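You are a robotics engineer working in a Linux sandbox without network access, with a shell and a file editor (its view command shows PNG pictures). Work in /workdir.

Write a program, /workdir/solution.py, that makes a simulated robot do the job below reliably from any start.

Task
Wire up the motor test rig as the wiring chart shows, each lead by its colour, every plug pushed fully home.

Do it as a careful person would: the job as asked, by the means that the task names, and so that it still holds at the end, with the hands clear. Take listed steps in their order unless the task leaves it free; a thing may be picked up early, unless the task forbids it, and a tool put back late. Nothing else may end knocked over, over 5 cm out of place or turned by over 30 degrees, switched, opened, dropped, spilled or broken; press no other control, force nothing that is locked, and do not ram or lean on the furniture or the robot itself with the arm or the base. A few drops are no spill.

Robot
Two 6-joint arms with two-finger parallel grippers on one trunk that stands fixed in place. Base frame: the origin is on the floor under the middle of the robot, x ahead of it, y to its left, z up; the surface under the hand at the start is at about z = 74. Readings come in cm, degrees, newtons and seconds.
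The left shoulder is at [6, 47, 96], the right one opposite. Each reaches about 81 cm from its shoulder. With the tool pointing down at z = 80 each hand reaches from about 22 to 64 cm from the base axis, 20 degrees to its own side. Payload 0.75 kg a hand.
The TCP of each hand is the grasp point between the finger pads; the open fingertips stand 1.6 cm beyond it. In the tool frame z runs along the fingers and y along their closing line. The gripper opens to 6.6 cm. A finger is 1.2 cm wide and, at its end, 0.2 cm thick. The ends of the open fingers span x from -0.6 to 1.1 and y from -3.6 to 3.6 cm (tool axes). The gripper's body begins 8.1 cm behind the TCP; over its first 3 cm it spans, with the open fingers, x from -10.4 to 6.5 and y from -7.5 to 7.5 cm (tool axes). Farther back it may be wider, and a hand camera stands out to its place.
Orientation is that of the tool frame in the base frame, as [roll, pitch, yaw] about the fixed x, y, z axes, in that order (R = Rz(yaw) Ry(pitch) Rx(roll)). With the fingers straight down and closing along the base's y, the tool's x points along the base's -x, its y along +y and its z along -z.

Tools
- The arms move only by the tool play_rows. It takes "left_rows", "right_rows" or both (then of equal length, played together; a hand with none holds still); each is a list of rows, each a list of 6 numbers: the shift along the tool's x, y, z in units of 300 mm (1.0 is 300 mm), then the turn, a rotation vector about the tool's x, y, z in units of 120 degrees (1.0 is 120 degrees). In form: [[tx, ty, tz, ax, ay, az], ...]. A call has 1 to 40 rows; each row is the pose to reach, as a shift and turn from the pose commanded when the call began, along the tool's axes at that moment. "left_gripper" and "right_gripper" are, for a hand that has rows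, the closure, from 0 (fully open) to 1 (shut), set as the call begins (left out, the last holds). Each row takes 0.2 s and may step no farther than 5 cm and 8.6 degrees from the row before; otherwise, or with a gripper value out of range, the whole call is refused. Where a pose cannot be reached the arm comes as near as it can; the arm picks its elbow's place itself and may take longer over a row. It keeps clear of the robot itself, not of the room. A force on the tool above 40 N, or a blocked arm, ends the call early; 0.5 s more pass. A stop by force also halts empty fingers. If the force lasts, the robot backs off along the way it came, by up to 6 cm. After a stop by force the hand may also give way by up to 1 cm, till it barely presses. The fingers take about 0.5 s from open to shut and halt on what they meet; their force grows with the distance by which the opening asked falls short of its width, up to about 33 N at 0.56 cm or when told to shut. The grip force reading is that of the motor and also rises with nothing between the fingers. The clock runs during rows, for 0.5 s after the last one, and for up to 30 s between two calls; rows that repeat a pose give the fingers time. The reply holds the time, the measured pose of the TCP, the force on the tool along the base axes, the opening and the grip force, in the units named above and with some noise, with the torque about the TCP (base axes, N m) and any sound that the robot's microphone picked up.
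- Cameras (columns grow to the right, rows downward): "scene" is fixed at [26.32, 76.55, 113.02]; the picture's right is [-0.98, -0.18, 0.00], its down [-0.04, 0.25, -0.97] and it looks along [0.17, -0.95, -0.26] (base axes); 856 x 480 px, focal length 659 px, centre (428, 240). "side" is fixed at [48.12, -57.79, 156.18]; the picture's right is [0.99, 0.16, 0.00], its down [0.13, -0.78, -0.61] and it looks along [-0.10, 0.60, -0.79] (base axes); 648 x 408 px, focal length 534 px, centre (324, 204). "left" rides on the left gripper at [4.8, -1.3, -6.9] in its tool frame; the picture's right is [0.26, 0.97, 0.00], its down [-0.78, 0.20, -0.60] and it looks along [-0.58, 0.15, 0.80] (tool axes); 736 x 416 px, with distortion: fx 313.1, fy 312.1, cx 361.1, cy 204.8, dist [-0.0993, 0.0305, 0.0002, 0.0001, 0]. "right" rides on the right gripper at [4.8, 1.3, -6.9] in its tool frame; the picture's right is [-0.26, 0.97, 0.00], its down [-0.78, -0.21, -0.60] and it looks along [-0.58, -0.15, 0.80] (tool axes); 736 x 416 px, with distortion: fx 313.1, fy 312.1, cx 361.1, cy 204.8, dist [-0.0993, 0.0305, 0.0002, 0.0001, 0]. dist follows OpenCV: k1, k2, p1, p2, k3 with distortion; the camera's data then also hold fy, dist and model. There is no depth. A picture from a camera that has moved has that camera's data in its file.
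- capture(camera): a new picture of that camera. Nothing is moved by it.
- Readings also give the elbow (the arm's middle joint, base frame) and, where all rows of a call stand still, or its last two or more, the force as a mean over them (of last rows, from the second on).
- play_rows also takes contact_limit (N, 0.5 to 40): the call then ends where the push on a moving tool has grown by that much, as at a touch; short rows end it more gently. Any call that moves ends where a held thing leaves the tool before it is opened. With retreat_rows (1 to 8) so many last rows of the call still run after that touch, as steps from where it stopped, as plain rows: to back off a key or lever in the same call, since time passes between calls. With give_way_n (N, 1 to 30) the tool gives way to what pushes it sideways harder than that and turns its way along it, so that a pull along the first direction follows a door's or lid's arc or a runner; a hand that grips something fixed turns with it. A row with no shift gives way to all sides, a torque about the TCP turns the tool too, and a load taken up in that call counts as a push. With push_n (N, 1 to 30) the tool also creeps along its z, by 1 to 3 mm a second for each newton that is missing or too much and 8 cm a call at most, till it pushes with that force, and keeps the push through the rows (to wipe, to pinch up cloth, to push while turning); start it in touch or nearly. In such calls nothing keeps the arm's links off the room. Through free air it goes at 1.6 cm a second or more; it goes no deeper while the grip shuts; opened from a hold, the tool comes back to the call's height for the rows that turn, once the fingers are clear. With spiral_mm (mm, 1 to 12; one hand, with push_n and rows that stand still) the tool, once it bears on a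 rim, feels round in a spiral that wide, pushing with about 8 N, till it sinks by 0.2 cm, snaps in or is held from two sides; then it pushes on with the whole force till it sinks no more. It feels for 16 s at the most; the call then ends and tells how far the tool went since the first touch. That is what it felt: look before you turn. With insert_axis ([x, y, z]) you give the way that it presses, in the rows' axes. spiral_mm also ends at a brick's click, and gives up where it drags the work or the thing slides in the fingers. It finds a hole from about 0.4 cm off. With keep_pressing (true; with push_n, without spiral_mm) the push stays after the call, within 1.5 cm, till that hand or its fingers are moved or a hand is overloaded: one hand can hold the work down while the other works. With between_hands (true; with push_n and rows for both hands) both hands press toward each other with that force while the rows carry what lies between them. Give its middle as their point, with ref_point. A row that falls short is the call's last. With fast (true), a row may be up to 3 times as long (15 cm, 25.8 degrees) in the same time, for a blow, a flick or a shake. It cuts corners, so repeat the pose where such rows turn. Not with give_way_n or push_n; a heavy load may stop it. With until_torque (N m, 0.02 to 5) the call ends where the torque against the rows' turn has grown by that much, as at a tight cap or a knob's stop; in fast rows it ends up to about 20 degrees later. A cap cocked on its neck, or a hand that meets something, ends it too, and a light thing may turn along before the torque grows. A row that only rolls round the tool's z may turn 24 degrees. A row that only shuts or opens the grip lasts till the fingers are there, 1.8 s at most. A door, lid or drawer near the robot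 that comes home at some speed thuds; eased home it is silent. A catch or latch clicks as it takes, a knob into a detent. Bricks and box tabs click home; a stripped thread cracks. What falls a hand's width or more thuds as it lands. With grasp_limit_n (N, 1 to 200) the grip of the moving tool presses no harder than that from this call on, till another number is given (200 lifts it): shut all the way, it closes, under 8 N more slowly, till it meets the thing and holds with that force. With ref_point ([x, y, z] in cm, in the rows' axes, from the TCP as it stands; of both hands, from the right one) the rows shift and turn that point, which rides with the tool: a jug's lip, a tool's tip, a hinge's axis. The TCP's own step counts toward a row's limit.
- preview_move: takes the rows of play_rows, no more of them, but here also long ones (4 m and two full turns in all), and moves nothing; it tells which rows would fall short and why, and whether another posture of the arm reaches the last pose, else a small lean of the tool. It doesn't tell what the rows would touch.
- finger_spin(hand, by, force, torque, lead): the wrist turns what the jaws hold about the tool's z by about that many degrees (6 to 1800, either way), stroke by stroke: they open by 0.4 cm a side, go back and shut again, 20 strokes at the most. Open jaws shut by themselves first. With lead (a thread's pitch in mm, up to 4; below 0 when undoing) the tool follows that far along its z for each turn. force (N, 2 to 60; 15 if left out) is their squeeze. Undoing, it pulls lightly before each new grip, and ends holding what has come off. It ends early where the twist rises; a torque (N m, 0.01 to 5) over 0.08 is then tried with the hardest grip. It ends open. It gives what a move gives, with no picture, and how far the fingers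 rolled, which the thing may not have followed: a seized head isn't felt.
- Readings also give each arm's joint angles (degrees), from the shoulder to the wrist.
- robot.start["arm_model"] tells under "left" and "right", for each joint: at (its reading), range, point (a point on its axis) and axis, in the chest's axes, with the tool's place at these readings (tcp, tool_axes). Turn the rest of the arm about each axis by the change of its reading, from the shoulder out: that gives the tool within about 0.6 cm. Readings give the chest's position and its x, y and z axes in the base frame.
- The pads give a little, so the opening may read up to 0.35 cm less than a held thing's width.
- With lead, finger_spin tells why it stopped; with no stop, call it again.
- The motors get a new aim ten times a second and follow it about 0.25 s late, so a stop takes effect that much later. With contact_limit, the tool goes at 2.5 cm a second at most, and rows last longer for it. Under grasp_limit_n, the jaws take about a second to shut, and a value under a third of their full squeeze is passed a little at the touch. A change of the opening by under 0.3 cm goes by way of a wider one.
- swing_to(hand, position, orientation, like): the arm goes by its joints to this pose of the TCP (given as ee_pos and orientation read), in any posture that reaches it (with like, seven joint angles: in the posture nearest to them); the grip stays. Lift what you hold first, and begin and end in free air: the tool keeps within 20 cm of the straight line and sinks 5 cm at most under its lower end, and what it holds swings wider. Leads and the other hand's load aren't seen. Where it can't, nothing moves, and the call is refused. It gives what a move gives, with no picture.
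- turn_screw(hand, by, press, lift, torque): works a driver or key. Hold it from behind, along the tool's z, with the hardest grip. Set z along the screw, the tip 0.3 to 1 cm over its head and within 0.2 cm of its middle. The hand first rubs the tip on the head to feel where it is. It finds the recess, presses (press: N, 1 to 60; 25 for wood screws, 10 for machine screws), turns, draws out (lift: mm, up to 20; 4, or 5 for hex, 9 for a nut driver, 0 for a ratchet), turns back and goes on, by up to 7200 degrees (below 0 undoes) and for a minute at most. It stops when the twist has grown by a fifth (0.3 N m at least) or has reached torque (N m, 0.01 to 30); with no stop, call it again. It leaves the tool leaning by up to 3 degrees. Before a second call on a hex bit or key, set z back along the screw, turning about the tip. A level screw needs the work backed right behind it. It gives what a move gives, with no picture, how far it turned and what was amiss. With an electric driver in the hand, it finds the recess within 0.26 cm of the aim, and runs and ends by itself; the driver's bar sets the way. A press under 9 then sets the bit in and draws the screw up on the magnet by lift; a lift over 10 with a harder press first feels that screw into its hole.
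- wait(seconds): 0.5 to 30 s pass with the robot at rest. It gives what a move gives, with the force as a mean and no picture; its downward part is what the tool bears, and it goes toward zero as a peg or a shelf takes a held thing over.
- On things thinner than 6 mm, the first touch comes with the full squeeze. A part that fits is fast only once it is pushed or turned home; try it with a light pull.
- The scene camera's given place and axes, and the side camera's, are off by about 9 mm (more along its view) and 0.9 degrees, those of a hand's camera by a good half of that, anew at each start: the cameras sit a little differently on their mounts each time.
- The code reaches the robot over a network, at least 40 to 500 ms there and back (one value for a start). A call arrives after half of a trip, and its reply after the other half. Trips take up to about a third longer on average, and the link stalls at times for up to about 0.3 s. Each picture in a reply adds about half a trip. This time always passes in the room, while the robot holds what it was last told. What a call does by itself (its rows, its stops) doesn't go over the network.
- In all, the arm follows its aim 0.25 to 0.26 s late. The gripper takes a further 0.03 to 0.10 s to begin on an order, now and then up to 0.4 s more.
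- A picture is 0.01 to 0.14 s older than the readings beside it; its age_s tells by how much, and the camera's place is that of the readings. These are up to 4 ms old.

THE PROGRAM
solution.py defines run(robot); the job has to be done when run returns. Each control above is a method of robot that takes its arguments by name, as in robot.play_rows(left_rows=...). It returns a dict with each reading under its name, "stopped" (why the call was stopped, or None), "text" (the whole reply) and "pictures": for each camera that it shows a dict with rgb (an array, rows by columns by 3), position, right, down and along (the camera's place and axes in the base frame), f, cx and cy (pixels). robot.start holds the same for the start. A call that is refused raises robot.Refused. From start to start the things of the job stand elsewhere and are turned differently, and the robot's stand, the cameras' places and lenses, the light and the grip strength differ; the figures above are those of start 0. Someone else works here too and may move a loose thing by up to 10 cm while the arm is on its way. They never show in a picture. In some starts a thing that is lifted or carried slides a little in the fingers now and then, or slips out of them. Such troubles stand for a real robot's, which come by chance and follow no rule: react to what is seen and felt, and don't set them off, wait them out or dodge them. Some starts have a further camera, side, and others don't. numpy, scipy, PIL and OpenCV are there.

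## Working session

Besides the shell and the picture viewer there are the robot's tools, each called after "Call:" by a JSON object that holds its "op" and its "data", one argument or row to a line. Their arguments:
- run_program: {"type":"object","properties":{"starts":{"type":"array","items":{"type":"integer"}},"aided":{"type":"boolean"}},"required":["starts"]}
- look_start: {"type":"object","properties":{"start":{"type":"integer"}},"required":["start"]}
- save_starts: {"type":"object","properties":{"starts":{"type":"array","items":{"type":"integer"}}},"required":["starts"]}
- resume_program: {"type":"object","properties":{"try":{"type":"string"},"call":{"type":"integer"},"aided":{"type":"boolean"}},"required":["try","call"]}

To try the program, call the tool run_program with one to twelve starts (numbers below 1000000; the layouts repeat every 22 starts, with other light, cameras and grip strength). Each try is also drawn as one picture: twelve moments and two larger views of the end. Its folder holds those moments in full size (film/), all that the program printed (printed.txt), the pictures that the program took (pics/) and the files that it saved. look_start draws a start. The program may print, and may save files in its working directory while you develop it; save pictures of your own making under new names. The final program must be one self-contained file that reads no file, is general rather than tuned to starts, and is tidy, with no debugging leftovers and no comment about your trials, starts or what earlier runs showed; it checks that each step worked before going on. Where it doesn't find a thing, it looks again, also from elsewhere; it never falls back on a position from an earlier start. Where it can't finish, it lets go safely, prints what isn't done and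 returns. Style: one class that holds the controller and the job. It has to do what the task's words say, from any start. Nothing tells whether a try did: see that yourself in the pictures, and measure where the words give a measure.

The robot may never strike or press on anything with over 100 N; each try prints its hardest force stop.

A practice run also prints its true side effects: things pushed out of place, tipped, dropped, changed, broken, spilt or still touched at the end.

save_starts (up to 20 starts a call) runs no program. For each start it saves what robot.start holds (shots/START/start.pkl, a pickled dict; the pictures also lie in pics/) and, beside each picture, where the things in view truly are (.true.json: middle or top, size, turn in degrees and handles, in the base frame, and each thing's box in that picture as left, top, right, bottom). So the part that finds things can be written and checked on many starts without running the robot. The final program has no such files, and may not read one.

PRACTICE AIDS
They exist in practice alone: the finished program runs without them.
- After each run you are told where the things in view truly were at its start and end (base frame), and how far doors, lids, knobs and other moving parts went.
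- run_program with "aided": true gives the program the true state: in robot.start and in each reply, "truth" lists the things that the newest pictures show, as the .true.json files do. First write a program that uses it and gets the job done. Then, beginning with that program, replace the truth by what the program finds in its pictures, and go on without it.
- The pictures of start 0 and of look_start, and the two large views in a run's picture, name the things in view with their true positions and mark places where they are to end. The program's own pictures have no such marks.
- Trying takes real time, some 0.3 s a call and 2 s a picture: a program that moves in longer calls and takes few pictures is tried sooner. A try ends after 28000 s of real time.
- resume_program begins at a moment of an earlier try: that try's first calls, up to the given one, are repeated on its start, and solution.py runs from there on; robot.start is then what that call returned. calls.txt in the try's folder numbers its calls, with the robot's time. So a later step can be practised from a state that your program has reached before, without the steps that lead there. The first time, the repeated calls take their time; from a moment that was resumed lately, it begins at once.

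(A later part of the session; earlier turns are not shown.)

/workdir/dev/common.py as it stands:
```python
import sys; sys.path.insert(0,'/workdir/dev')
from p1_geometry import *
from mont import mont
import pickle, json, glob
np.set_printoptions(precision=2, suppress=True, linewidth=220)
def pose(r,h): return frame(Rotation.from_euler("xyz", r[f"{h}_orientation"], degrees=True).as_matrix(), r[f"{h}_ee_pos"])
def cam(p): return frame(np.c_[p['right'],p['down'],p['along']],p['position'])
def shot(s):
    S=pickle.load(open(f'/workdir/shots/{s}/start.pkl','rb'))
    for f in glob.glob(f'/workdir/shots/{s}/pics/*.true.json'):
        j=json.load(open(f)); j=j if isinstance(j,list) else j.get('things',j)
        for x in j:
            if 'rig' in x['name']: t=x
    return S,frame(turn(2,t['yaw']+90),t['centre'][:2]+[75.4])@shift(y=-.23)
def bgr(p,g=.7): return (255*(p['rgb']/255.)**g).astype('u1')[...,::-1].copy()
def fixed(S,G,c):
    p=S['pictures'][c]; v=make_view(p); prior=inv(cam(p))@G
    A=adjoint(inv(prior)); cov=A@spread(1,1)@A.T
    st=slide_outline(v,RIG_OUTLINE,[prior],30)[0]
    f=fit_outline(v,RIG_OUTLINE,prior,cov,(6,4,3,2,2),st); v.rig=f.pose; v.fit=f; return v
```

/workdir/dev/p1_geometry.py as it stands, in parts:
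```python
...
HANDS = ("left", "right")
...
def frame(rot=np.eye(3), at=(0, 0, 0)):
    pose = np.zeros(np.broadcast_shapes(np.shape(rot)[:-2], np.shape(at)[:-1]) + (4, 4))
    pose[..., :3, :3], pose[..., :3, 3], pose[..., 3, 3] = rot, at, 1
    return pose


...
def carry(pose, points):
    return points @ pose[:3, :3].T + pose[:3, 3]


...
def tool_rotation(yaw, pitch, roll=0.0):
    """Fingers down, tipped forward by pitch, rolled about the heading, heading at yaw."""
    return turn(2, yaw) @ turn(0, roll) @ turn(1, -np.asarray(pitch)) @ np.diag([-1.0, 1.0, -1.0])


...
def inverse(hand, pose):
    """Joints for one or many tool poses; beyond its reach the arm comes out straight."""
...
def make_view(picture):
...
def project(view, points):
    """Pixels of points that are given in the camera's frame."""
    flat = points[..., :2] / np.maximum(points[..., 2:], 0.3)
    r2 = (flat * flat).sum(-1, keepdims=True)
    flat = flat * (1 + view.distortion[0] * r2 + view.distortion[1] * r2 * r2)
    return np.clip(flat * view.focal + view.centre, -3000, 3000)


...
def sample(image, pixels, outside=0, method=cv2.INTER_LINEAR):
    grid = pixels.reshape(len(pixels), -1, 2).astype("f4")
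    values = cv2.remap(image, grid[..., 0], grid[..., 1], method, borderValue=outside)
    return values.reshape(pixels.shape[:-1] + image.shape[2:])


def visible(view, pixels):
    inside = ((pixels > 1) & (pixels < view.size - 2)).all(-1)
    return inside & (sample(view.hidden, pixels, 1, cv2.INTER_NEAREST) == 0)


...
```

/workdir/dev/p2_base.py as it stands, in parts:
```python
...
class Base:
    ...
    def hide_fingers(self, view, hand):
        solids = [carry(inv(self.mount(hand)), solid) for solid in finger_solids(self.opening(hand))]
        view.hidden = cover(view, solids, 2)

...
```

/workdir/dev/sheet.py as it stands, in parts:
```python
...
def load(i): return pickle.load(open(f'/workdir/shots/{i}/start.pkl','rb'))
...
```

View /workdir/start0/pics/000_side.png

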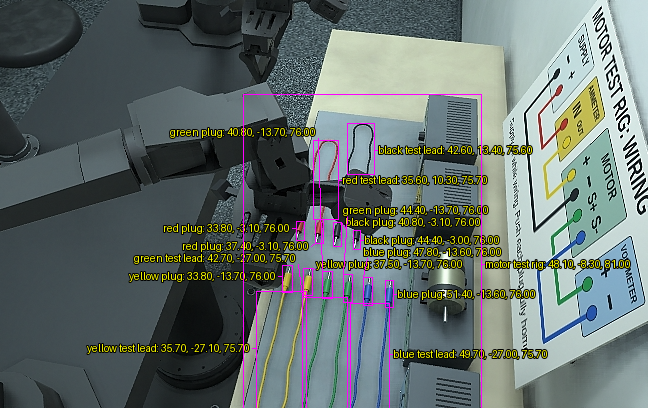

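View /workdir/start0/pics/000_scene.png

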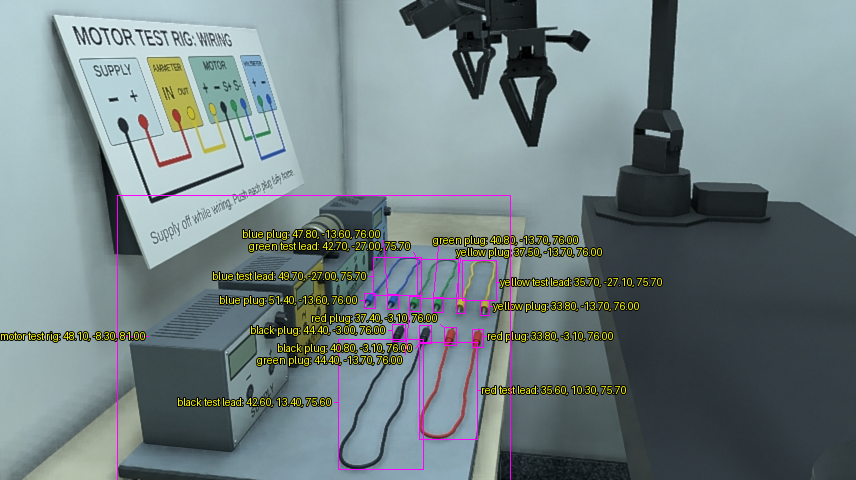

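```bash
cd /workdir && cat dev/off2.py dev/mont.py; ls v | head -50; ls runs/007_start0 runs/007_start0/pics | head -60; cat runs/007_start0/printed.txt | head -80; ls shots/0 shots/0/pics; python3 -c "
import json;print(json.dumps(json.load(open('shots/0/pics/000_side.true.json')))[:3000])"
```

```text
from p2_base import *
import pickle,sys,time
from mont import mont
np.set_printoptions(precision=2, suppress=True, linewidth=200)
ALL={}
for run in ('004_start0','004_start9','004_start2'):
    D=pickle.load(open(f'/workdir/runs/{run}/log.pkl','rb')); b=Base(SimpleNamespace(start=D['start'])); b.rig_guess=D['G']@shift(1,-1,75.4)
    for h in HANDS: b.learn_mount(make_view(D['start']['pictures'][h]),h)
    t=time.time(); R=[]
    for e in D['log']:
        h=e['cam']
        if h=='scene': continue
        b.reading=e['read']; v=make_view(e['pic'])
        if 3<b.opening(h)<4 and sum(s[0]==h and s[1] is None for s in b.sightings)<3: b.learn_mount(v,h)
        b.hide_fingers(v,h); b.learn_pose(v,h); R.append((h,b.joints(h),v.fit,v.placed,e))
    print(run,time.time()-t,'placed',np.mean([r[3] for r in R]),'share',np.percentile([r[2].share for r in R],[5,25,50]))
    print(' rig',pose_to_twist(inv(D['G'])@b.rig())*[1,1,1,57.3,57.3,57.3])
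    for h in HANDS:
        E=[]
        for hh,q,f,pl,e in R:
            if hh==h and pl and f.matched>100:
                E.append(pose_to_twist(b.mount(h)@b.predict(h,q)[0]@inv(f.pose)@inv(b.mount(h)))*[1,1,1,57.3,57.3,57.3])
        print(' ',h,b.errors[UNKNOWNS[h,'joints']],b.errors[UNKNOWNS[h,'mount']]*[1,1,1,57.3,57.3,57.3],'res',np.std(E,0))
    ALL[run]=(b.errors,b.rig_guess,R,D['start'])
pickle.dump(ALL,open('/workdir/dev/off2.pkl','wb'))
import sys, cv2, numpy as np, glob, os
def mont(ims, cols=2, scale=1.0):
    h=max(i.shape[0] for i in ims); w=max(i.shape[1] for i in ims)
    ims=[cv2.copyMakeBorder(i,0,h-i.shape[0],0,w-i.shape[1],cv2.BORDER_CONSTANT) for i in ims]
    while len(ims)%cols: ims.append(np.zeros_like(ims[0]))
    m=np.vstack([np.hstack(ims[j:j+cols]) for j in range(0,len(ims),cols)])
    return cv2.resize(m,None,fx=scale,fy=scale,interpolation=cv2.INTER_AREA if scale<1 else cv2.INTER_CUBIC) if scale!=1 else m
if __name__=='__main__':
    out,cols,scale=sys.argv[1],int(sys.argv[2]),float(sys.argv[3])
    ims=[]
    for f in sys.argv[4:]:
        im=cv2.imread(f)
        if 'left' in f or 'right' in f: im=im[::-1,::-1].copy()
        cv2.putText(im,os.path.basename(f)[:-4],(5,20),0,0.6,(0,0,255),2); ims.append(im)
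    cv2.imwrite(out,mont(ims,cols,scale))
a.jpg
a.png
b.png
scene0.jpg
scene12.jpg
scene18.jpg
scene6.jpg
runs/007_start0:
calls.txt
film
film.png
log.pkl
pics
printed.txt
solution.py

runs/007_start0/pics:
000_left.json
000_left.png
000_right.json
000_right.png
000_scene.json
000_scene.png
000_side.json
000_side.png
002_left.json
002_left.png
005_left.json
005_left.png
007_left.json
007_left.png
009_left.json
009_left.png
014_left.json
014_left.png
016_left.json
016_left.png
020_left.json
020_left.png
025_left.json
025_left.png
029_left.json
029_left.png
032_left.json
032_left.png
034_left.json
034_left.png
037_left.json
037_left.png
039_left.json
039_left.png
041_left.json
041_left.png
043_left.json
043_left.png
046_left.json
046_left.png
048_left.json
048_left.png
050_left.json
050_left.png
052_left.json
052_left.png
067_left.json
067_left.png
go [-10.  18.  12.] err [-0.07  0.06 -0.49] [-0.5  0.4  0. ] F [0.4, -3.7, 5.6]
look 2 254 (array([-3.7 ,  5.53,  0.6 ]), 90)
go [-10.  20.   8.] err [-0.07 -0.1   0.47] [ 0.39 -0.23 -0.11] F [9.6, -10.0, -5.6]
look 4 146 (array([-3.7 ,  5.53,  0.6 ]), 90)
go [-8. 14.  8.] err [ 0.04 -0.04 -0.41] [0.09 0.31 0.55] F [-9.8, 11.6, 0.8]
look 6 323 (array([-3.7 ,  5.53,  0.6 ]), 90)
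go [-3.75  6.22  5.28] err [ 0.03  0.15 -0.22] [-0.33  0.06 -0.35] F [-17.0, 17.6, 2.1]
look 8 198 (array([-3.7 ,  5.53,  0.6 ]), 90)
go [-3.75  6.22  3.58] err [ 0.03 -0.08  0.04] [-0.06 -0.17  0.  ] F [-14.7, 17.6, 3.7]
go [-3.75  6.22  2.48] err [-0.11 -0.01 -0.22] [ 0.4   0.28 -0.22] F [-5.0, 6.9, 4.0]
go [-3.75  6.22  1.78] err [-0.01 -0.03  0.13] [-0.03  0.05  0.2 ] F [4.3, -5.8, 3.3]
look 12 151 (array([-3.7 ,  5.53,  0.6 ]), 90)
closed 1.05 33.3
look 14 87 (array([-3.7 ,  5.53,  0.6 ]), 92)
hold [-0.19  0.03  1.19]
go [-3.75  6.22  6.78] err [-0.05  0.08 -0.16] [0.17 0.43 0.27] F [-2.4, 1.7, -7.3]
go [-1.79 22.1   7.09] err [-0.07  0.01  0.3 ] [ 0.68  0.06 -0.12] F [10.1, -13.7, -4.9]
look 17 111 (array([-1.4 , 22.13,  6.2 ]), 92)
go [-1.79 30.1   5.09] err [-0.01 -0.25  0.13] [ 0.54  0.09 -0.26] F [10.3, -10.5, -4.5]
go [ 0.21 30.1   5.09] err [-0.07 -0.1  -0.11] [-0.07  0.16 -0.31] F [-10.7, 9.2, 1.8]
go [ 1.21 30.1   5.09] err [ 0.    0.02 -0.06] [0.09 0.02 0.06] F [-11.8, 7.5, 2.5]
look 21 50 (array([ 1.6 , 30.03,  3.8 ]), 92)
go [ 1.91 30.1   5.09] err [0.01 0.02 0.01] [-0.18  0.09  0.2 ] F [-11.6, 8.1, 2.6]
go [ 2.41 30.1   5.09] err [-0.06  0.03 -0.04] [-0.19  0.09  0.12] F [-11.6, 8.8, 2.1]
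look 24 62 (array([ 2.9 , 30.03,  4.  ]), 92)
go [ 2.81 30.1   5.09] err [-0.09  0.19 -0.05] [-0.13 -0.04 -0.04] F [-11.1, 8.0, 3.3]
push 0.1 tip [-0.19  0.13  0.01] dF [-0.5 -0.4 -0.2]
look 27 67 (array([ 3.5 , 30.23,  4.  ]), 92)
push -0.2 tip [0.12 0.04 0.06] dF [-0.1  0.  -0.5]
look 29 77 (array([ 3.9 , 30.03,  4.1 ]), 92)
push -0.5 tip [ 0.37  0.01 -0.04] dF [-2.2 -0.5 -1.7]
look 31 75 (array([ 4.1 , 30.03,  4.  ]), 92)
push -0.8 tip [ 0.57 -0.03 -0.07] dF [-2.3  0.  -1.4]
look 33 76 (array([ 4.3 , 30.03,  3.9 ]), 92)
push -1.1 tip [ 0.89  0.01 -0.09] dF [-4.9  0.1  0.3]
look 35 76 (array([ 4.6 , 30.03,  3.9 ]), 92)
push -1.4 tip [ 1.17 -0.03 -0.09] dF [-4.1  0.6 -0.5]
look 37 74 (array([ 4.9 , 30.03,  3.9 ]), 92)
push -1.7 tip [ 1.31 -0.03 -0.07] dF [-8.8  2.6  2. ]
look 39 75 (array([ 5.1 , 30.03,  3.9 ]), 92)
push -2.0 tip [ 1.47 -0.03 -0.1 ] dF [-13.7   3.5   4.6]
look 41 71 (array([ 5.2 , 30.03,  3.9 ]), 91)
push -2.3 tip [ 1.58 -0.04 -0.15] dF [-17.9   5.3   5.8]
look 43 69 (array([ 5.3 , 29.93,  3.9 ]), 92)
   >> 44 ['heard: snap']
push -2.6 tip [ 1.9  -0.06 -0.14] dF [-18.5   5.4   7.3]
look 45 68 (array([ 5.6 , 29.93,  3.9 ]), 92)
pull -2.1 tip [ 1.92 -0.03 -0.14] F [-8.3, 1.7, 12.2]
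pull -1.6 tip [ 1.9  -0.02 -0.12] F [6.2, -7.0, 4.9]
pull -1.1 tip [ 1.89  0.03 -0.09] F [19.2, -11.6, -0.2]
pull -0.6 tip [ 1.64  0.03 -0.02] F [24.2, -13.5, -4.3]
pull -0.1 tip [ 1.03  0.04 -0.05] F [15.1, -7.0, -0.3]
   >> 51 ['heard: pop']
pull 0.4 tip [ 0.05  0.04 -0.35] F [6.7, -4.5, -1.3]
pull 0.9 tip [-0.84  0.3  -1.04] F [10.5, -8.2, -4.7]
pull 1.4 tip [-1.36  0.43 -1.47] F [12.5, -9.4, -5.7]
pull 1.9 tip [-1.88  0.43 -1.48] F [11.5, -8.4, -6.0]
pull 2.4 tip [-2.4   0.42 -1.53] F [12.9, -8.0, -6.5]
pull 2.9 tip [-2.83  0.41 -1.45] F [12.0, -9.4, -6.4]
look 57 30 (array([ 0.9 , 30.33,  2.6 ]), 91)
shots/0:
pics
start.pkl

shots/0/pics:
000_left.json
000_left.png
000_left.true.json
000_right.json
000_right.png
000_right.true.json
000_scene.json
000_scene.png
000_scene.true.json
000_side.json
000_side.png
000_side.true.json
{"time_s": 0.0, "things": [{"name": "red test lead", "centre": [35.6, 10.3, 75.7], "corners": [[34.7, 20.1, 75.6], [33.8, -0.5, 76.0], [37.4, -0.5, 76.0], [36.9, 20.0, 75.6]], "top_z": 76.0, "box": [313, 140, 338, 219]}, {"name": "red plug", "centre": [33.8, -3.1, 76.0], "size": [1.2, 1.2, 5.2], "yaw": 180.0, "tilt": 90, "foot_top_z": [75.4, 76.6], "box": [296, 221, 304, 240]}, {"name": "red plug", "centre": [37.4, -3.1, 76.0], "size": [1.2, 1.2, 5.2], "yaw": 1.0, "tilt": 90, "foot_top_z": [75.4, 76.6], "box": [315, 219, 323, 243]}, {"name": "yellow test lead", "centre": [35.7, -27.1, 75.7], "corners": [[33.8, -16.3, 76.0], [34.5, -36.6, 75.6], [37.0, -36.7, 75.6], [37.5, -16.3, 76.0]], "top_z": 76.0, "box": [256, 291, 306, 408]}, {"name": "yellow plug", "centre": [33.8, -13.7, 76.0], "size": [1.2, 1.2, 5.2], "yaw": 0.0, "tilt": 90, "foot_top_z": [75.4, 76.6], "box": [282, 265, 292, 292]}, {"name": "yellow plug", "centre": [37.5, -13.7, 76.0], "size":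 [1.2, 1.2, 5.2], "yaw": 180.0, "tilt": 90, "foot_top_z": [75.4, 76.6], "box": [303, 268, 312, 295]}, {"name": "black test lead", "centre": [42.6, 13.4, 75.6], "corners": [[41.0, 26.0, 75.6], [40.8, -0.5, 76.0], [44.4, -0.4, 76.0], [43.5, 26.0, 75.6]], "top_z": 76.0, "box": [347, 123, 374, 174]}, {"name": "black plug", "centre": [40.8, -3.1, 76.0], "size": [1.2, 1.2, 5.2], "yaw": 0.0, "tilt": 90, "foot_top_z": [75.4, 76.6], "box": [333, 222, 341, 246]}, {"name": "black plug", "centre": [44.4, -3.0, 76.0], "size": [1.2, 1.2, 5.2], "yaw": 0.0, "tilt": 90, "foot_top_z": [75.4, 76.6], "box": [353, 230, 360, 249]}, {"name": "green test lead", "centre": [42.7, -27.0, 75.7], "corners": [[40.8, -16.3, 76.0], [41.3, -36.2, 75.6], [43.7, -36.4, 75.6], [44.5, -16.3, 76.0]], "top_z": 76.0, "box": [302, 297, 347, 408]}, {"name": "green plug", "centre": [40.8, -13.7, 76.0], "size": [1.2, 1.2, 5.2], "yaw": 177.0, "tilt": 90, "foot_top_z": [75.4, 76.6], "box": [322, 271, 332, 298]}, {"name": "green plug", "centre": [44.4, -13.7, 76.0], "size": [1.2, 1.2, 5.2], "yaw": 180.0, "tilt": 90, "foot_top_z": [75.4, 76.6], "box": [343, 274, 352, 302]}, {"name": "blue test lead", "centre": [49.7, -27.0, 75.7], "corners": [[47.9, -16.2, 76.0], [48.0, -36.4, 75.6], [50.9, -36.5, 75.6], [51.5, -16.2, 76.0]], "top_z": 76.0, "box": [350, 303, 389, 408]}, {"name": "blue plug", "centre": [47.8, -13.6, 76.0], "size": [1.2, 1.2, 5.2], "yaw": 180.0, "tilt": 90, "foot_top_z": [75.4, 76.6], "box": [363, 277, 372, 305]}, {"name": "blue plug", "centre": [51.4, -13.6, 76.0], "size": [1.2, 1.2, 5.2], "yaw": 179.0, "tilt": 90, "foot_top_z": [75.4, 76.6], "box": [385, 280, 393, 307]}, {"name": "motor test rig", "centre": [48.1, -8.3, 81.0], "size": [76.0, 33.0, 14.0], "yaw": -90.0, "tilt": 0, "foot_top_z": [74.0, 88.0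], "box": [243, 94, 481, 408]}]}
```

```bash
cd /workdir && df -h . | tail -1; rm -f dev/cal1.pkl; cat > dev/x1.py <<'E'
from common import *
S,G=shot(0)
for j in S['arm_model']['left']['joints'] if 'joints' in S['arm_model']['left'] else [S['arm_model']['left']]: print(j)
D=pickle.load(open('runs/007_start0/log.pkl','rb'))
for i,(n,k,r) in enumerate(D['log'][:6]):
    if n=='capture':
        im=cv2.imread(f'runs/007_start0/pics/{i+1:03d}_left.png'); print(i,im is not None and np.abs(im[...,::-1].astype(int)-r['pictures']['left']['rgb']).max(), {k:v for k,v in r['pictures']['left'].items() if k!='rgb'})
print(D['log'][43][2])
for p,yaw,pitch in (((26,33,103),-25,25),((26,45,103),0,15),((30,42,103),-10,20),((22,55,100),20,10)):
    print(p,inverse('left',frame(tool_rotation(yaw,pitch),p)))
E
python3 dev/x1.py; python3 dev/mont.py v/a.jpg 2 1 runs/007_start0/pics/0{02,09,14,20,25,46}_left.png
```

```text
/dev/vda        252G  2.4G   79G   3% /
{'at': [61.1, 21.12, 0.0, 63.96, -0.05, 95.73, 61.02], 'range': [[-175.0, 175.0], [-104.0, 70.0], [0.0, 0.0], [2.0, 178.0], [-175.0, 175.0], [-105.0, 126.0], [-175.0, 175.0]], 'point': [[6.0, 47.0, -4.81], [6.0, 47.0, 0.0], [6.0, 47.0, 0.0], [13.91, 32.67, 25.84], [23.54, 15.23, 27.56], [28.35, 6.51, 28.42], [28.29, 6.64, 17.94]], 'axis': [[0.0, 0.0, -1.0], [0.8755, 0.4832, 0.0], [0.0, 0.0, 0.0], [0.8755, 0.4832, 0.0], [-0.4814, 0.8723, -0.0859], [0.8755, 0.4833, 0.0009], [0.006, -0.0127, 0.9999]], 'slides': [False, False, False, False, False, False, False], 'tcp': [28.24, 6.76, 8.44], 'tool_axes': [[-1.0, 0.0006, 0.0052], [0.0006, 0.9999, 0.0127], [-0.0052, 0.0127, -0.9999]]}
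1 0 {'position': array([30.81,  8.46, 91.27]), 'right': array([-0.24,  0.97, -0.1 ]), 'down': array([0.46, 0.2 , 0.87]), 'along': array([ 0.86,  0.16, -0.49]), 'f': 313.1, 'cx': 361.1, 'cy': 204.8, 'fy': 312.1, 'dist': array([-0.1 ,  0.03,  0.  ,  0.  ,  0.  ]), 'model': 'radial', 'age_s': 0.017}
3 False {'position': array([31.12, 14.93, 87.81]), 'right': array([ 0.32,  0.86, -0.39]), 'down': array([0.62, 0.12, 0.78]), 'along': array([ 0.72, -0.49, -0.5 ]), 'f': 313.1, 'cx': 361.1, 'cy': 204.8, 'fy': 312.1, 'dist': array([-0.1 ,  0.03,  0.  ,  0.  ,  0.  ]), 'model': 'radial', 'age_s': 0.025}
5 False {'position': array([36.39, 11.67, 87.06]), 'right': array([ 0.87,  0.49, -0.03]), 'down': array([ 0.27, -0.42,  0.86]), 'along': array([ 0.41, -0.76, -0.5 ]), 'f': 313.1, 'cx': 361.1, 'cy': 204.8, 'fy': 312.1, 'dist': array([-0.1 ,  0.03,  0.  ,  0.  ,  0.  ]), 'model': 'radial', 'age_s': 0.037}
{'stopped': None, 'text': "clock: 48.5\nleft_ee_pos: [53.18, 20.89, 80.67]\nleft_orientation: [176.3, 25.8, 174.8]\nleft_wrist_force: [-29.6, 13.4, 10.6]\nleft_mean force: [-29.15, 14.02, 10.23]\nleft_torque: [-0.12, -0.19, -0.13]\nleft_grip_width: 1.05\nleft_gripper_force: 32.9\nleft_joint angles: [34.7, 36.6, 0.0, 90.1, -27.7, 35.4, 50.5]\nleft_elbow: [24.99, 33.97, 116.43]\nright_ee_pos: [37.02, -27.79, 107.1]\nright_orientation: [-179.8, -0.5, -180.0]\nright_wrist_force: [0.3, 0.1, 0.2]\nright_mean force: [-0.02, -0.08, -0.06]\nright_torque: [-0.01, -0.03, -0.03]\nright_grip_width: 6.61\nright_gripper_force: 0.1\nright_joint angles: [31.7, 1.4, 0.0, 86.2, 0.1, 92.9, 31.6]\nright_elbow: [11.61, -43.24, 126.01]\nleft joints allow a turn about the tool's z of: [220.0, -120.0]\nchest position: [-0.04, 0.0, 96.01]\nchest axes: [[1.0, 0.0, 0.0005], [0.0, 1.0, -0.0001], [-0.0005, 0.0001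, 1.0]]\nheard: snap", 'clock': 48.5, 'left_ee_pos': [53.18, 20.89, 80.67], 'left_orientation': [176.3, 25.8, 174.8], 'left_wrist_force': [-29.6, 13.4, 10.6], 'left_mean force': [-29.15, 14.02, 10.23], 'left_torque': [-0.12, -0.19, -0.13], 'left_grip_width': 1.05, 'left_gripper_force': 32.9, 'left_joint angles': [34.7, 36.6, 0.0, 90.1, -27.7, 35.4, 50.5], 'left_elbow': [24.99, 33.97, 116.43], 'right_ee_pos': [37.02, -27.79, 107.1], 'right_orientation': [-179.8, -0.5, -180.0], 'right_wrist_force': [0.3, 0.1, 0.2], 'right_mean force': [-0.02, -0.08, -0.06], 'right_torque': [-0.01, -0.03, -0.03], 'right_grip_width': 6.61, 'right_gripper_force': 0.1, 'right_joint angles': [31.7, 1.4, 0.0, 86.2, 0.1, 92.9, 31.6], 'right_elbow': [11.61, -43.24, 126.01], "left joints allow a turn about the tool's z of": [220.0, -120.0], 'chest position': [-0.04, 0.0, 96.01], 'chest axes': [[1.0, 0.0, 0.0005], [0.0, 1.0, -0.0001], [-0.0005, 0.0001, 1.0]], 'heard': 'snap', 'truth': [{'name': 'red test lead', 'centre': [35.6, 10.3, 75.7], 'corners': [[34.7, 20.1, 75.6], [33.8, -0.5, 76.0], [37.4, -0.5, 76.0], [36.9, 20.0, 75.6]], 'top_z': 76.0}, {'name': 'red plug', 'centre': [33.8, -3.1, 76.0], 'size': [1.2, 1.2, 5.2], 'yaw': 179.0, 'tilt': 90, 'foot_top_z': [75.4, 76.6]}, {'name': 'red plug', 'centre': [37.4, -3.1, 76.0], 'size': [1.2, 1.2, 5.2], 'yaw': 1.0, 'tilt': 90, 'foot_top_z': [75.4, 76.6]}, {'name': 'yellow test lead', 'centre': [35.7, -27.1, 75.7], 'corners': [[33.8, -16.3, 76.0], [34.5, -36.6, 75.6], [37.0, -36.7, 75.6], [37.5, -16.3, 76.0]], 'top_z': 76.0}, {'name': 'yellow plug', 'centre': [33.8, -13.7, 76.0], 'size': [1.2, 1.2, 5.2], 'yaw': 0.0, 'tilt': 90, 'foot_top_z': [75.4, 76.6]}, {'name': 'yellow plug', 'centre': [37.5, -13.7, 76.0], 'size': [1.2, 1.2, 5.2], 'yaw': 180.0, 'tilt':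 90, 'foot_top_z': [75.4, 76.6]}, {'name': 'black test lead', 'centre': [43.3, 16.5, 76.6], 'corners': [[40.8, -0.4, 76.0], [40.8, -0.4, 76.0], [51.1, 21.4, 79.2], [41.1, 27.1, 75.6]], 'top_z': 80.4}, {'name': 'black plug', 'centre': [40.8, -3.0, 76.0], 'size': [1.2, 1.2, 5.2], 'yaw': 6.0, 'tilt': 90, 'foot_top_z': [75.4, 76.6]}, {'name': 'black plug', 'centre': [53.7, 21.4, 79.3], 'size': [1.2, 1.2, 5.2], 'yaw': 102.0, 'tilt': 92, 'foot_top_z': [78.5, 80.1]}, {'name': 'green test lead', 'centre': [42.7, -27.0, 75.7], 'corners': [[40.8, -16.3, 76.0], [41.3, -36.2, 75.6], [43.7, -36.4, 75.6], [44.5, -16.3, 76.0]], 'top_z': 76.0}, {'name': 'green plug', 'centre': [40.8, -13.7, 76.0], 'size': [1.2, 1.2, 5.2], 'yaw': 1.0, 'tilt': 90, 'foot_top_z': [75.4, 76.6]}, {'name': 'green plug', 'centre': [44.4, -13.7, 76.0], 'size': [1.2, 1.2, 5.2], 'yaw': 179.0, 'tilt': 90, 'foot_top_z': [75.4, 76.6]}, {'name': 'blue test lead', 'centre': [49.7, -27.0, 75.7], 'corners': [[47.9, -16.2, 76.0], [48.0, -36.4, 75.6], [50.9, -36.5, 75.6], [51.5, -16.2, 76.0]], 'top_z': 76.0}, {'name': 'blue plug', 'centre': [47.8, -13.6, 76.0], 'size': [1.2, 1.2, 5.2], 'yaw': 180.0, 'tilt': 90, 'foot_top_z': [75.4, 76.6]}, {'name': 'blue plug', 'centre': [51.4, -13.6, 76.0], 'size': [1.2, 1.2, 5.2], 'yaw': 176.0, 'tilt': 90, 'foot_top_z': [75.4, 76.6]}, {'name': 'motor test rig', 'centre': [48.1, -8.3, 81.0], 'size': [76.0, 33.0, 14.0], 'yaw': -90.0, 'tilt': 0, 'foot_top_z': [74.0, 88.0]}], 'pictures': {}}
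(26, 33, 103) [ -40.2  -116.74  120.94    7.23   61.76  -17.27]
(26, 45, 103) [  -7.68 -119.45  120.06    2.06   74.52   -7.97]
(30, 42, 103) [ -12.45 -113.58  117.87    0.92   65.73   -2.68]
(22, 55, 100) [  28.14 -120.29  125.5    -1.46   74.9     8.4 ][ WARN:0@0.561] global loadsave.cpp:275 findDecoder imread_('runs/007_start0/pics/004_left.png'): can't open/read file: check file path/integrity
[ WARN:0@0.562] global loadsave.cpp:275 findDecoder imread_('runs/007_start0/pics/006_left.png'): can't open/read file: check file path/integrity
```

View /workdir/v/a.jpg

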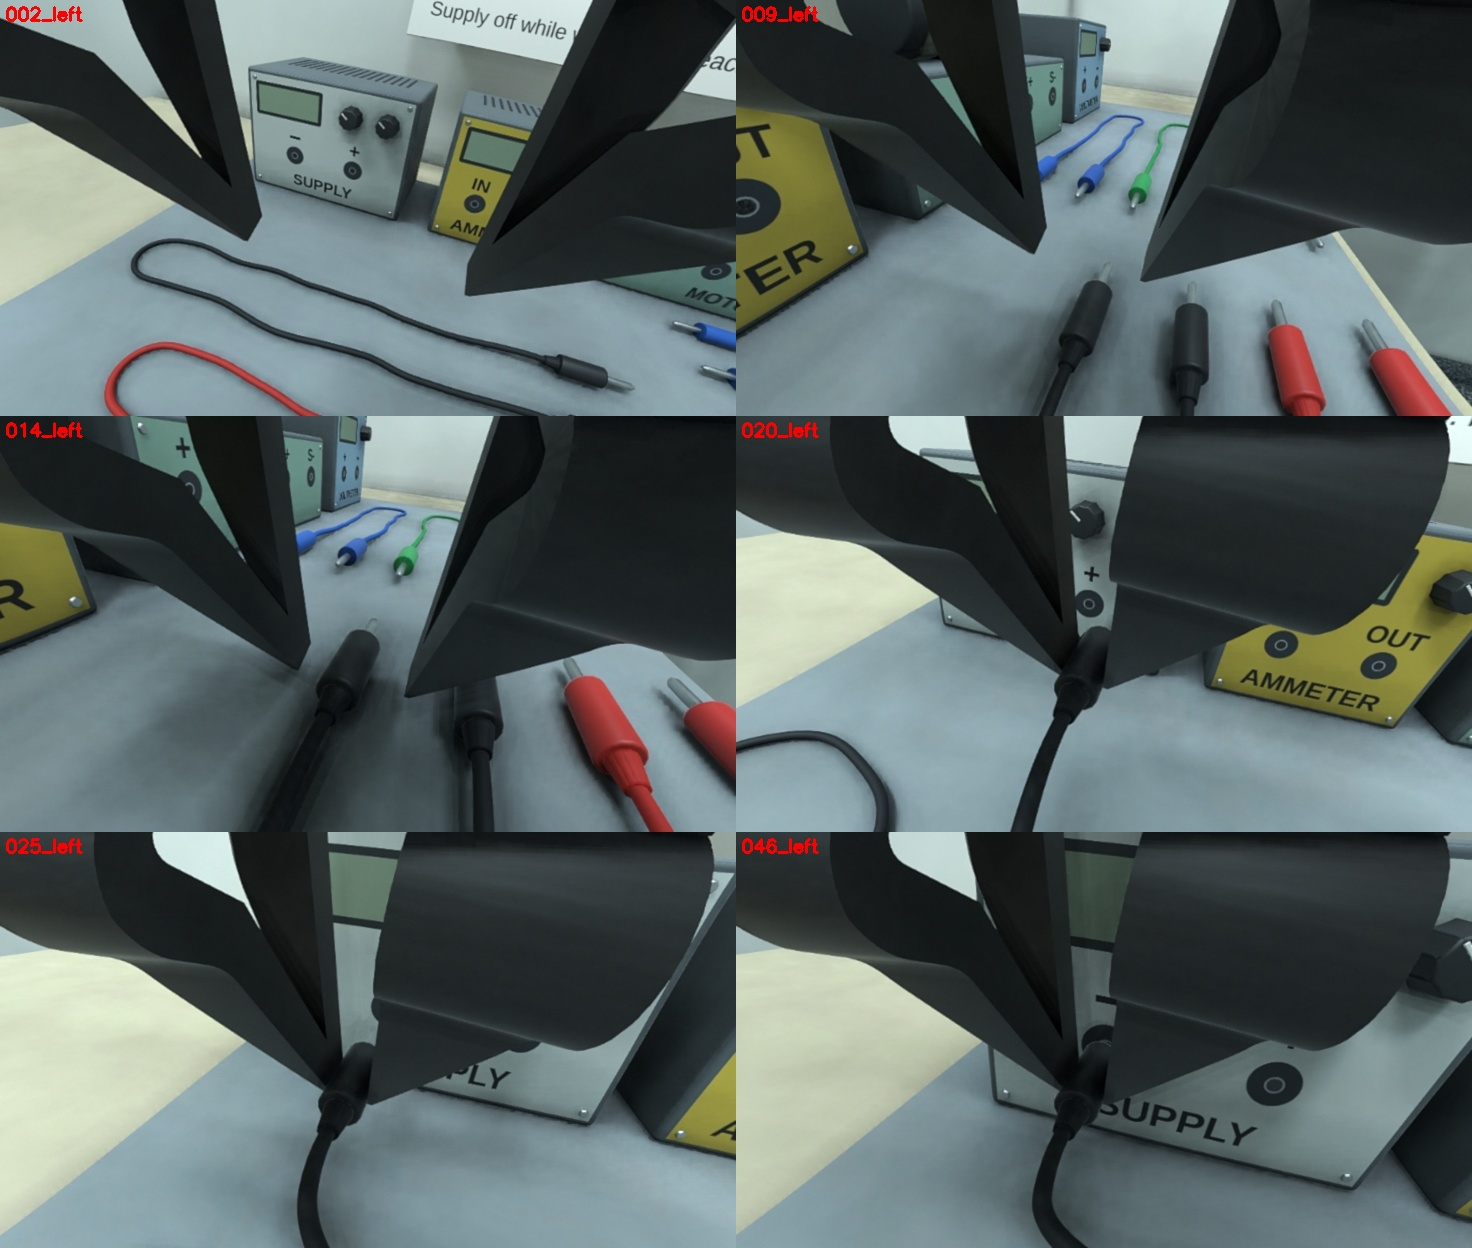

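```bash
cd /workdir && cat > dev/x2.py <<'E'
from common import *
from p2_base import *
A=pickle.load(open('dev/off2.pkl','rb'))
PL={'blue':[(3.3,-5.55,90),(-.3,-5.55,90)],'green':[(-3.7,-5.55,90),(-7.3,-5.55,90)],'black':[(-3.7,6,-90),(-7.3,6,-90)],'yellow':[(-10.7,-5.55,90),(-14.3,-5.55,90)],'red':[(-10.7,6,-90),(-14.3,6,-90)]}
out=[]
for run,(err,rg,R,start) in A.items():
    b=Base(SimpleNamespace(start=start)); b.errors=err; b.rig_guess=rg
    for h in HANDS:
        C={c:[] for c in PL}; W=[]
        for hh,q,f,pl,e in R:
            if hh!=h or not pl or f.matched<60: continue
            b.reading=e['read']; v=make_view(e['pic']); b.hide_fingers(v,h)
            g=np.array(list(product(np.arange(-16,6,1.),np.arange(-36,37,1.),[0])))
            P=carry(f.pose,g); px=project(v,P); ok=visible(v,px)&(P[:,2]>2)&(norm(P[:,:2],axis=1)<1.8*P[:,2])
            if ok.sum()<30: continue
            w=np.median(sample(v.colour,px[ok]),0); W.append(w)
            out.append(dict(run=run,hand=h,pic=e['pic'],rig=f.pose,hidden=v.hidden))
            for c in PL:
                for p in PL[c]:
                    P=carry(f.pose,np.array([[p[0],p[1],.6]])); px=project(v,P)
                    if P[0,2]>2 and norm(P[0,:2])<1.8*P[0,2] and visible(v,px)[0]: C[c].append(sample(v.colour,px)[0]/w)
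        print(run,h,len(W),'board',np.median(W,0),np.percentile(np.mean(W,1),[5,95]))
        for c in PL:
            if C[c]: print('   ',c,len(C[c]),np.percentile(C[c],10,0),np.median(C[c],0),np.percentile(C[c],90,0))
pickle.dump(out[::2],open('dev/plugviews.pkl','wb')); print(len(out))
E
python3 dev/x2.py; python3 - <<'E'
import cv2,numpy as np
a=cv2.imread('/workdir/runs/007_start0/pics/014_left.png')[::-1,::-1]; b=cv2.imread('/workdir/runs/007_start0/pics/020_left.png')[::-1,::-1]
f=lambda i:cv2.resize((255*(i/255.)**.6).astype('u1'),None,fx=3.5,fy=3.5,interpolation=cv2.INTER_CUBIC)
cv2.imwrite('/workdir/v/a.jpg',np.hstack([f(a[180:416,520:736]),f(b[150:386,260:476])]))
E
```

```text
004_start0 left 36 board [142.54 166.22 175.61] [135.72 173.56]
    blue 41 [0.37 0.61 1.1 ] [0.4  0.65 1.16] [0.43 0.7  1.25]
    green 26 [0.33 0.84 0.47] [0.38 0.95 0.53] [0.42 1.02 0.58]
    black 36 [0.32 0.32 0.33] [0.39 0.39 0.4 ] [0.53 0.52 0.51]
    yellow 20 [1.21 0.98 0.25] [1.46 1.18 0.33] [1.71 1.38 0.39]
    red 16 [1.09 0.37 0.34] [1.19 0.39 0.37] [1.39 0.46 0.43]
004_start0 right 35 board [135.48 166.31 180.33] [133.91 176.76]
    blue 49 [0.36 0.58 1.03] [0.4  0.63 1.1 ] [0.6  0.85 1.38]
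    green 36 [0.36 0.84 0.47] [0.44 0.96 0.56] [0.59 1.09 0.71]
    black 29 [0.33 0.34 0.35] [0.46 0.47 0.47] [0.58 0.57 0.58]
    yellow 12 [1.39 1.15 0.38] [1.5  1.25 0.47] [1.62 1.34 0.62]
    red 18 [0.73 0.24 0.22] [1.35 0.52 0.49] [1.44 0.63 0.6 ]
004_start9 left 34 board [139.03 156.98 167.62] [138.5  171.53]
    blue 31 [0.35 0.56 1.02] [0.4  0.64 1.16] [0.45 0.71 1.25]
    green 26 [0.38 0.93 0.52] [0.41 0.99 0.55] [0.46 1.07 0.61]
    black 32 [0.32 0.32 0.33] [0.41 0.4  0.41] [0.58 0.57 0.58]
    yellow 20 [1.29 1.05 0.25] [1.5  1.22 0.32] [1.62 1.32 0.36]
    red 13 [1.09 0.37 0.34] [1.25 0.42 0.39] [1.39 0.46 0.42]
004_start9 right 35 board [141.53 158.91 174.72] [129.92 179.95]
    blue 45 [0.33 0.53 0.94] [0.44 0.66 1.12] [0.61 0.85 1.35]
    green 33 [0.33 0.8  0.45] [0.48 0.99 0.6 ] [0.69 1.24 0.8 ]
    black 32 [0.29 0.29 0.3 ] [0.52 0.51 0.52] [0.66 0.66 0.66]
    yellow 10 [1.45 1.24 0.38] [1.63 1.34 0.43] [1.7  1.41 0.55]
    red 17 [0.76 0.24 0.23] [1.41 0.57 0.53] [1.45 0.66 0.63]
004_start2 left 35 board [158.11 186.61 197.93] [162.   192.95]
    blue 38 [0.35 0.58 1.04] [0.39 0.64 1.12] [0.43 0.7  1.22]
    green 22 [0.31 0.79 0.44] [0.38 0.95 0.53] [0.46 1.03 0.6 ]
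    black 33 [0.3  0.29 0.3 ] [0.34 0.34 0.34] [0.48 0.48 0.48]
    yellow 14 [1.02 0.84 0.22] [1.43 1.15 0.33] [1.57 1.29 0.37]
    red 19 [1.05 0.33 0.29] [1.26 0.43 0.4 ] [1.43 0.51 0.47]
004_start2 right 35 board [157.88 180.69 199.78] [147.71 196.17]
    blue 54 [0.34 0.55 0.95] [0.4  0.63 1.08] [0.51 0.75 1.24]
    green 42 [0.32 0.79 0.43] [0.41 0.93 0.53] [0.5  1.02 0.62]
    black 37 [0.24 0.24 0.25] [0.4  0.4  0.41] [0.48 0.49 0.5 ]
    yellow 15 [1.27 1.03 0.29] [1.44 1.18 0.44] [1.54 1.28 0.59]
    red 21 [0.88 0.33 0.31] [1.27 0.5  0.48] [1.42 0.56 0.52]
210
```

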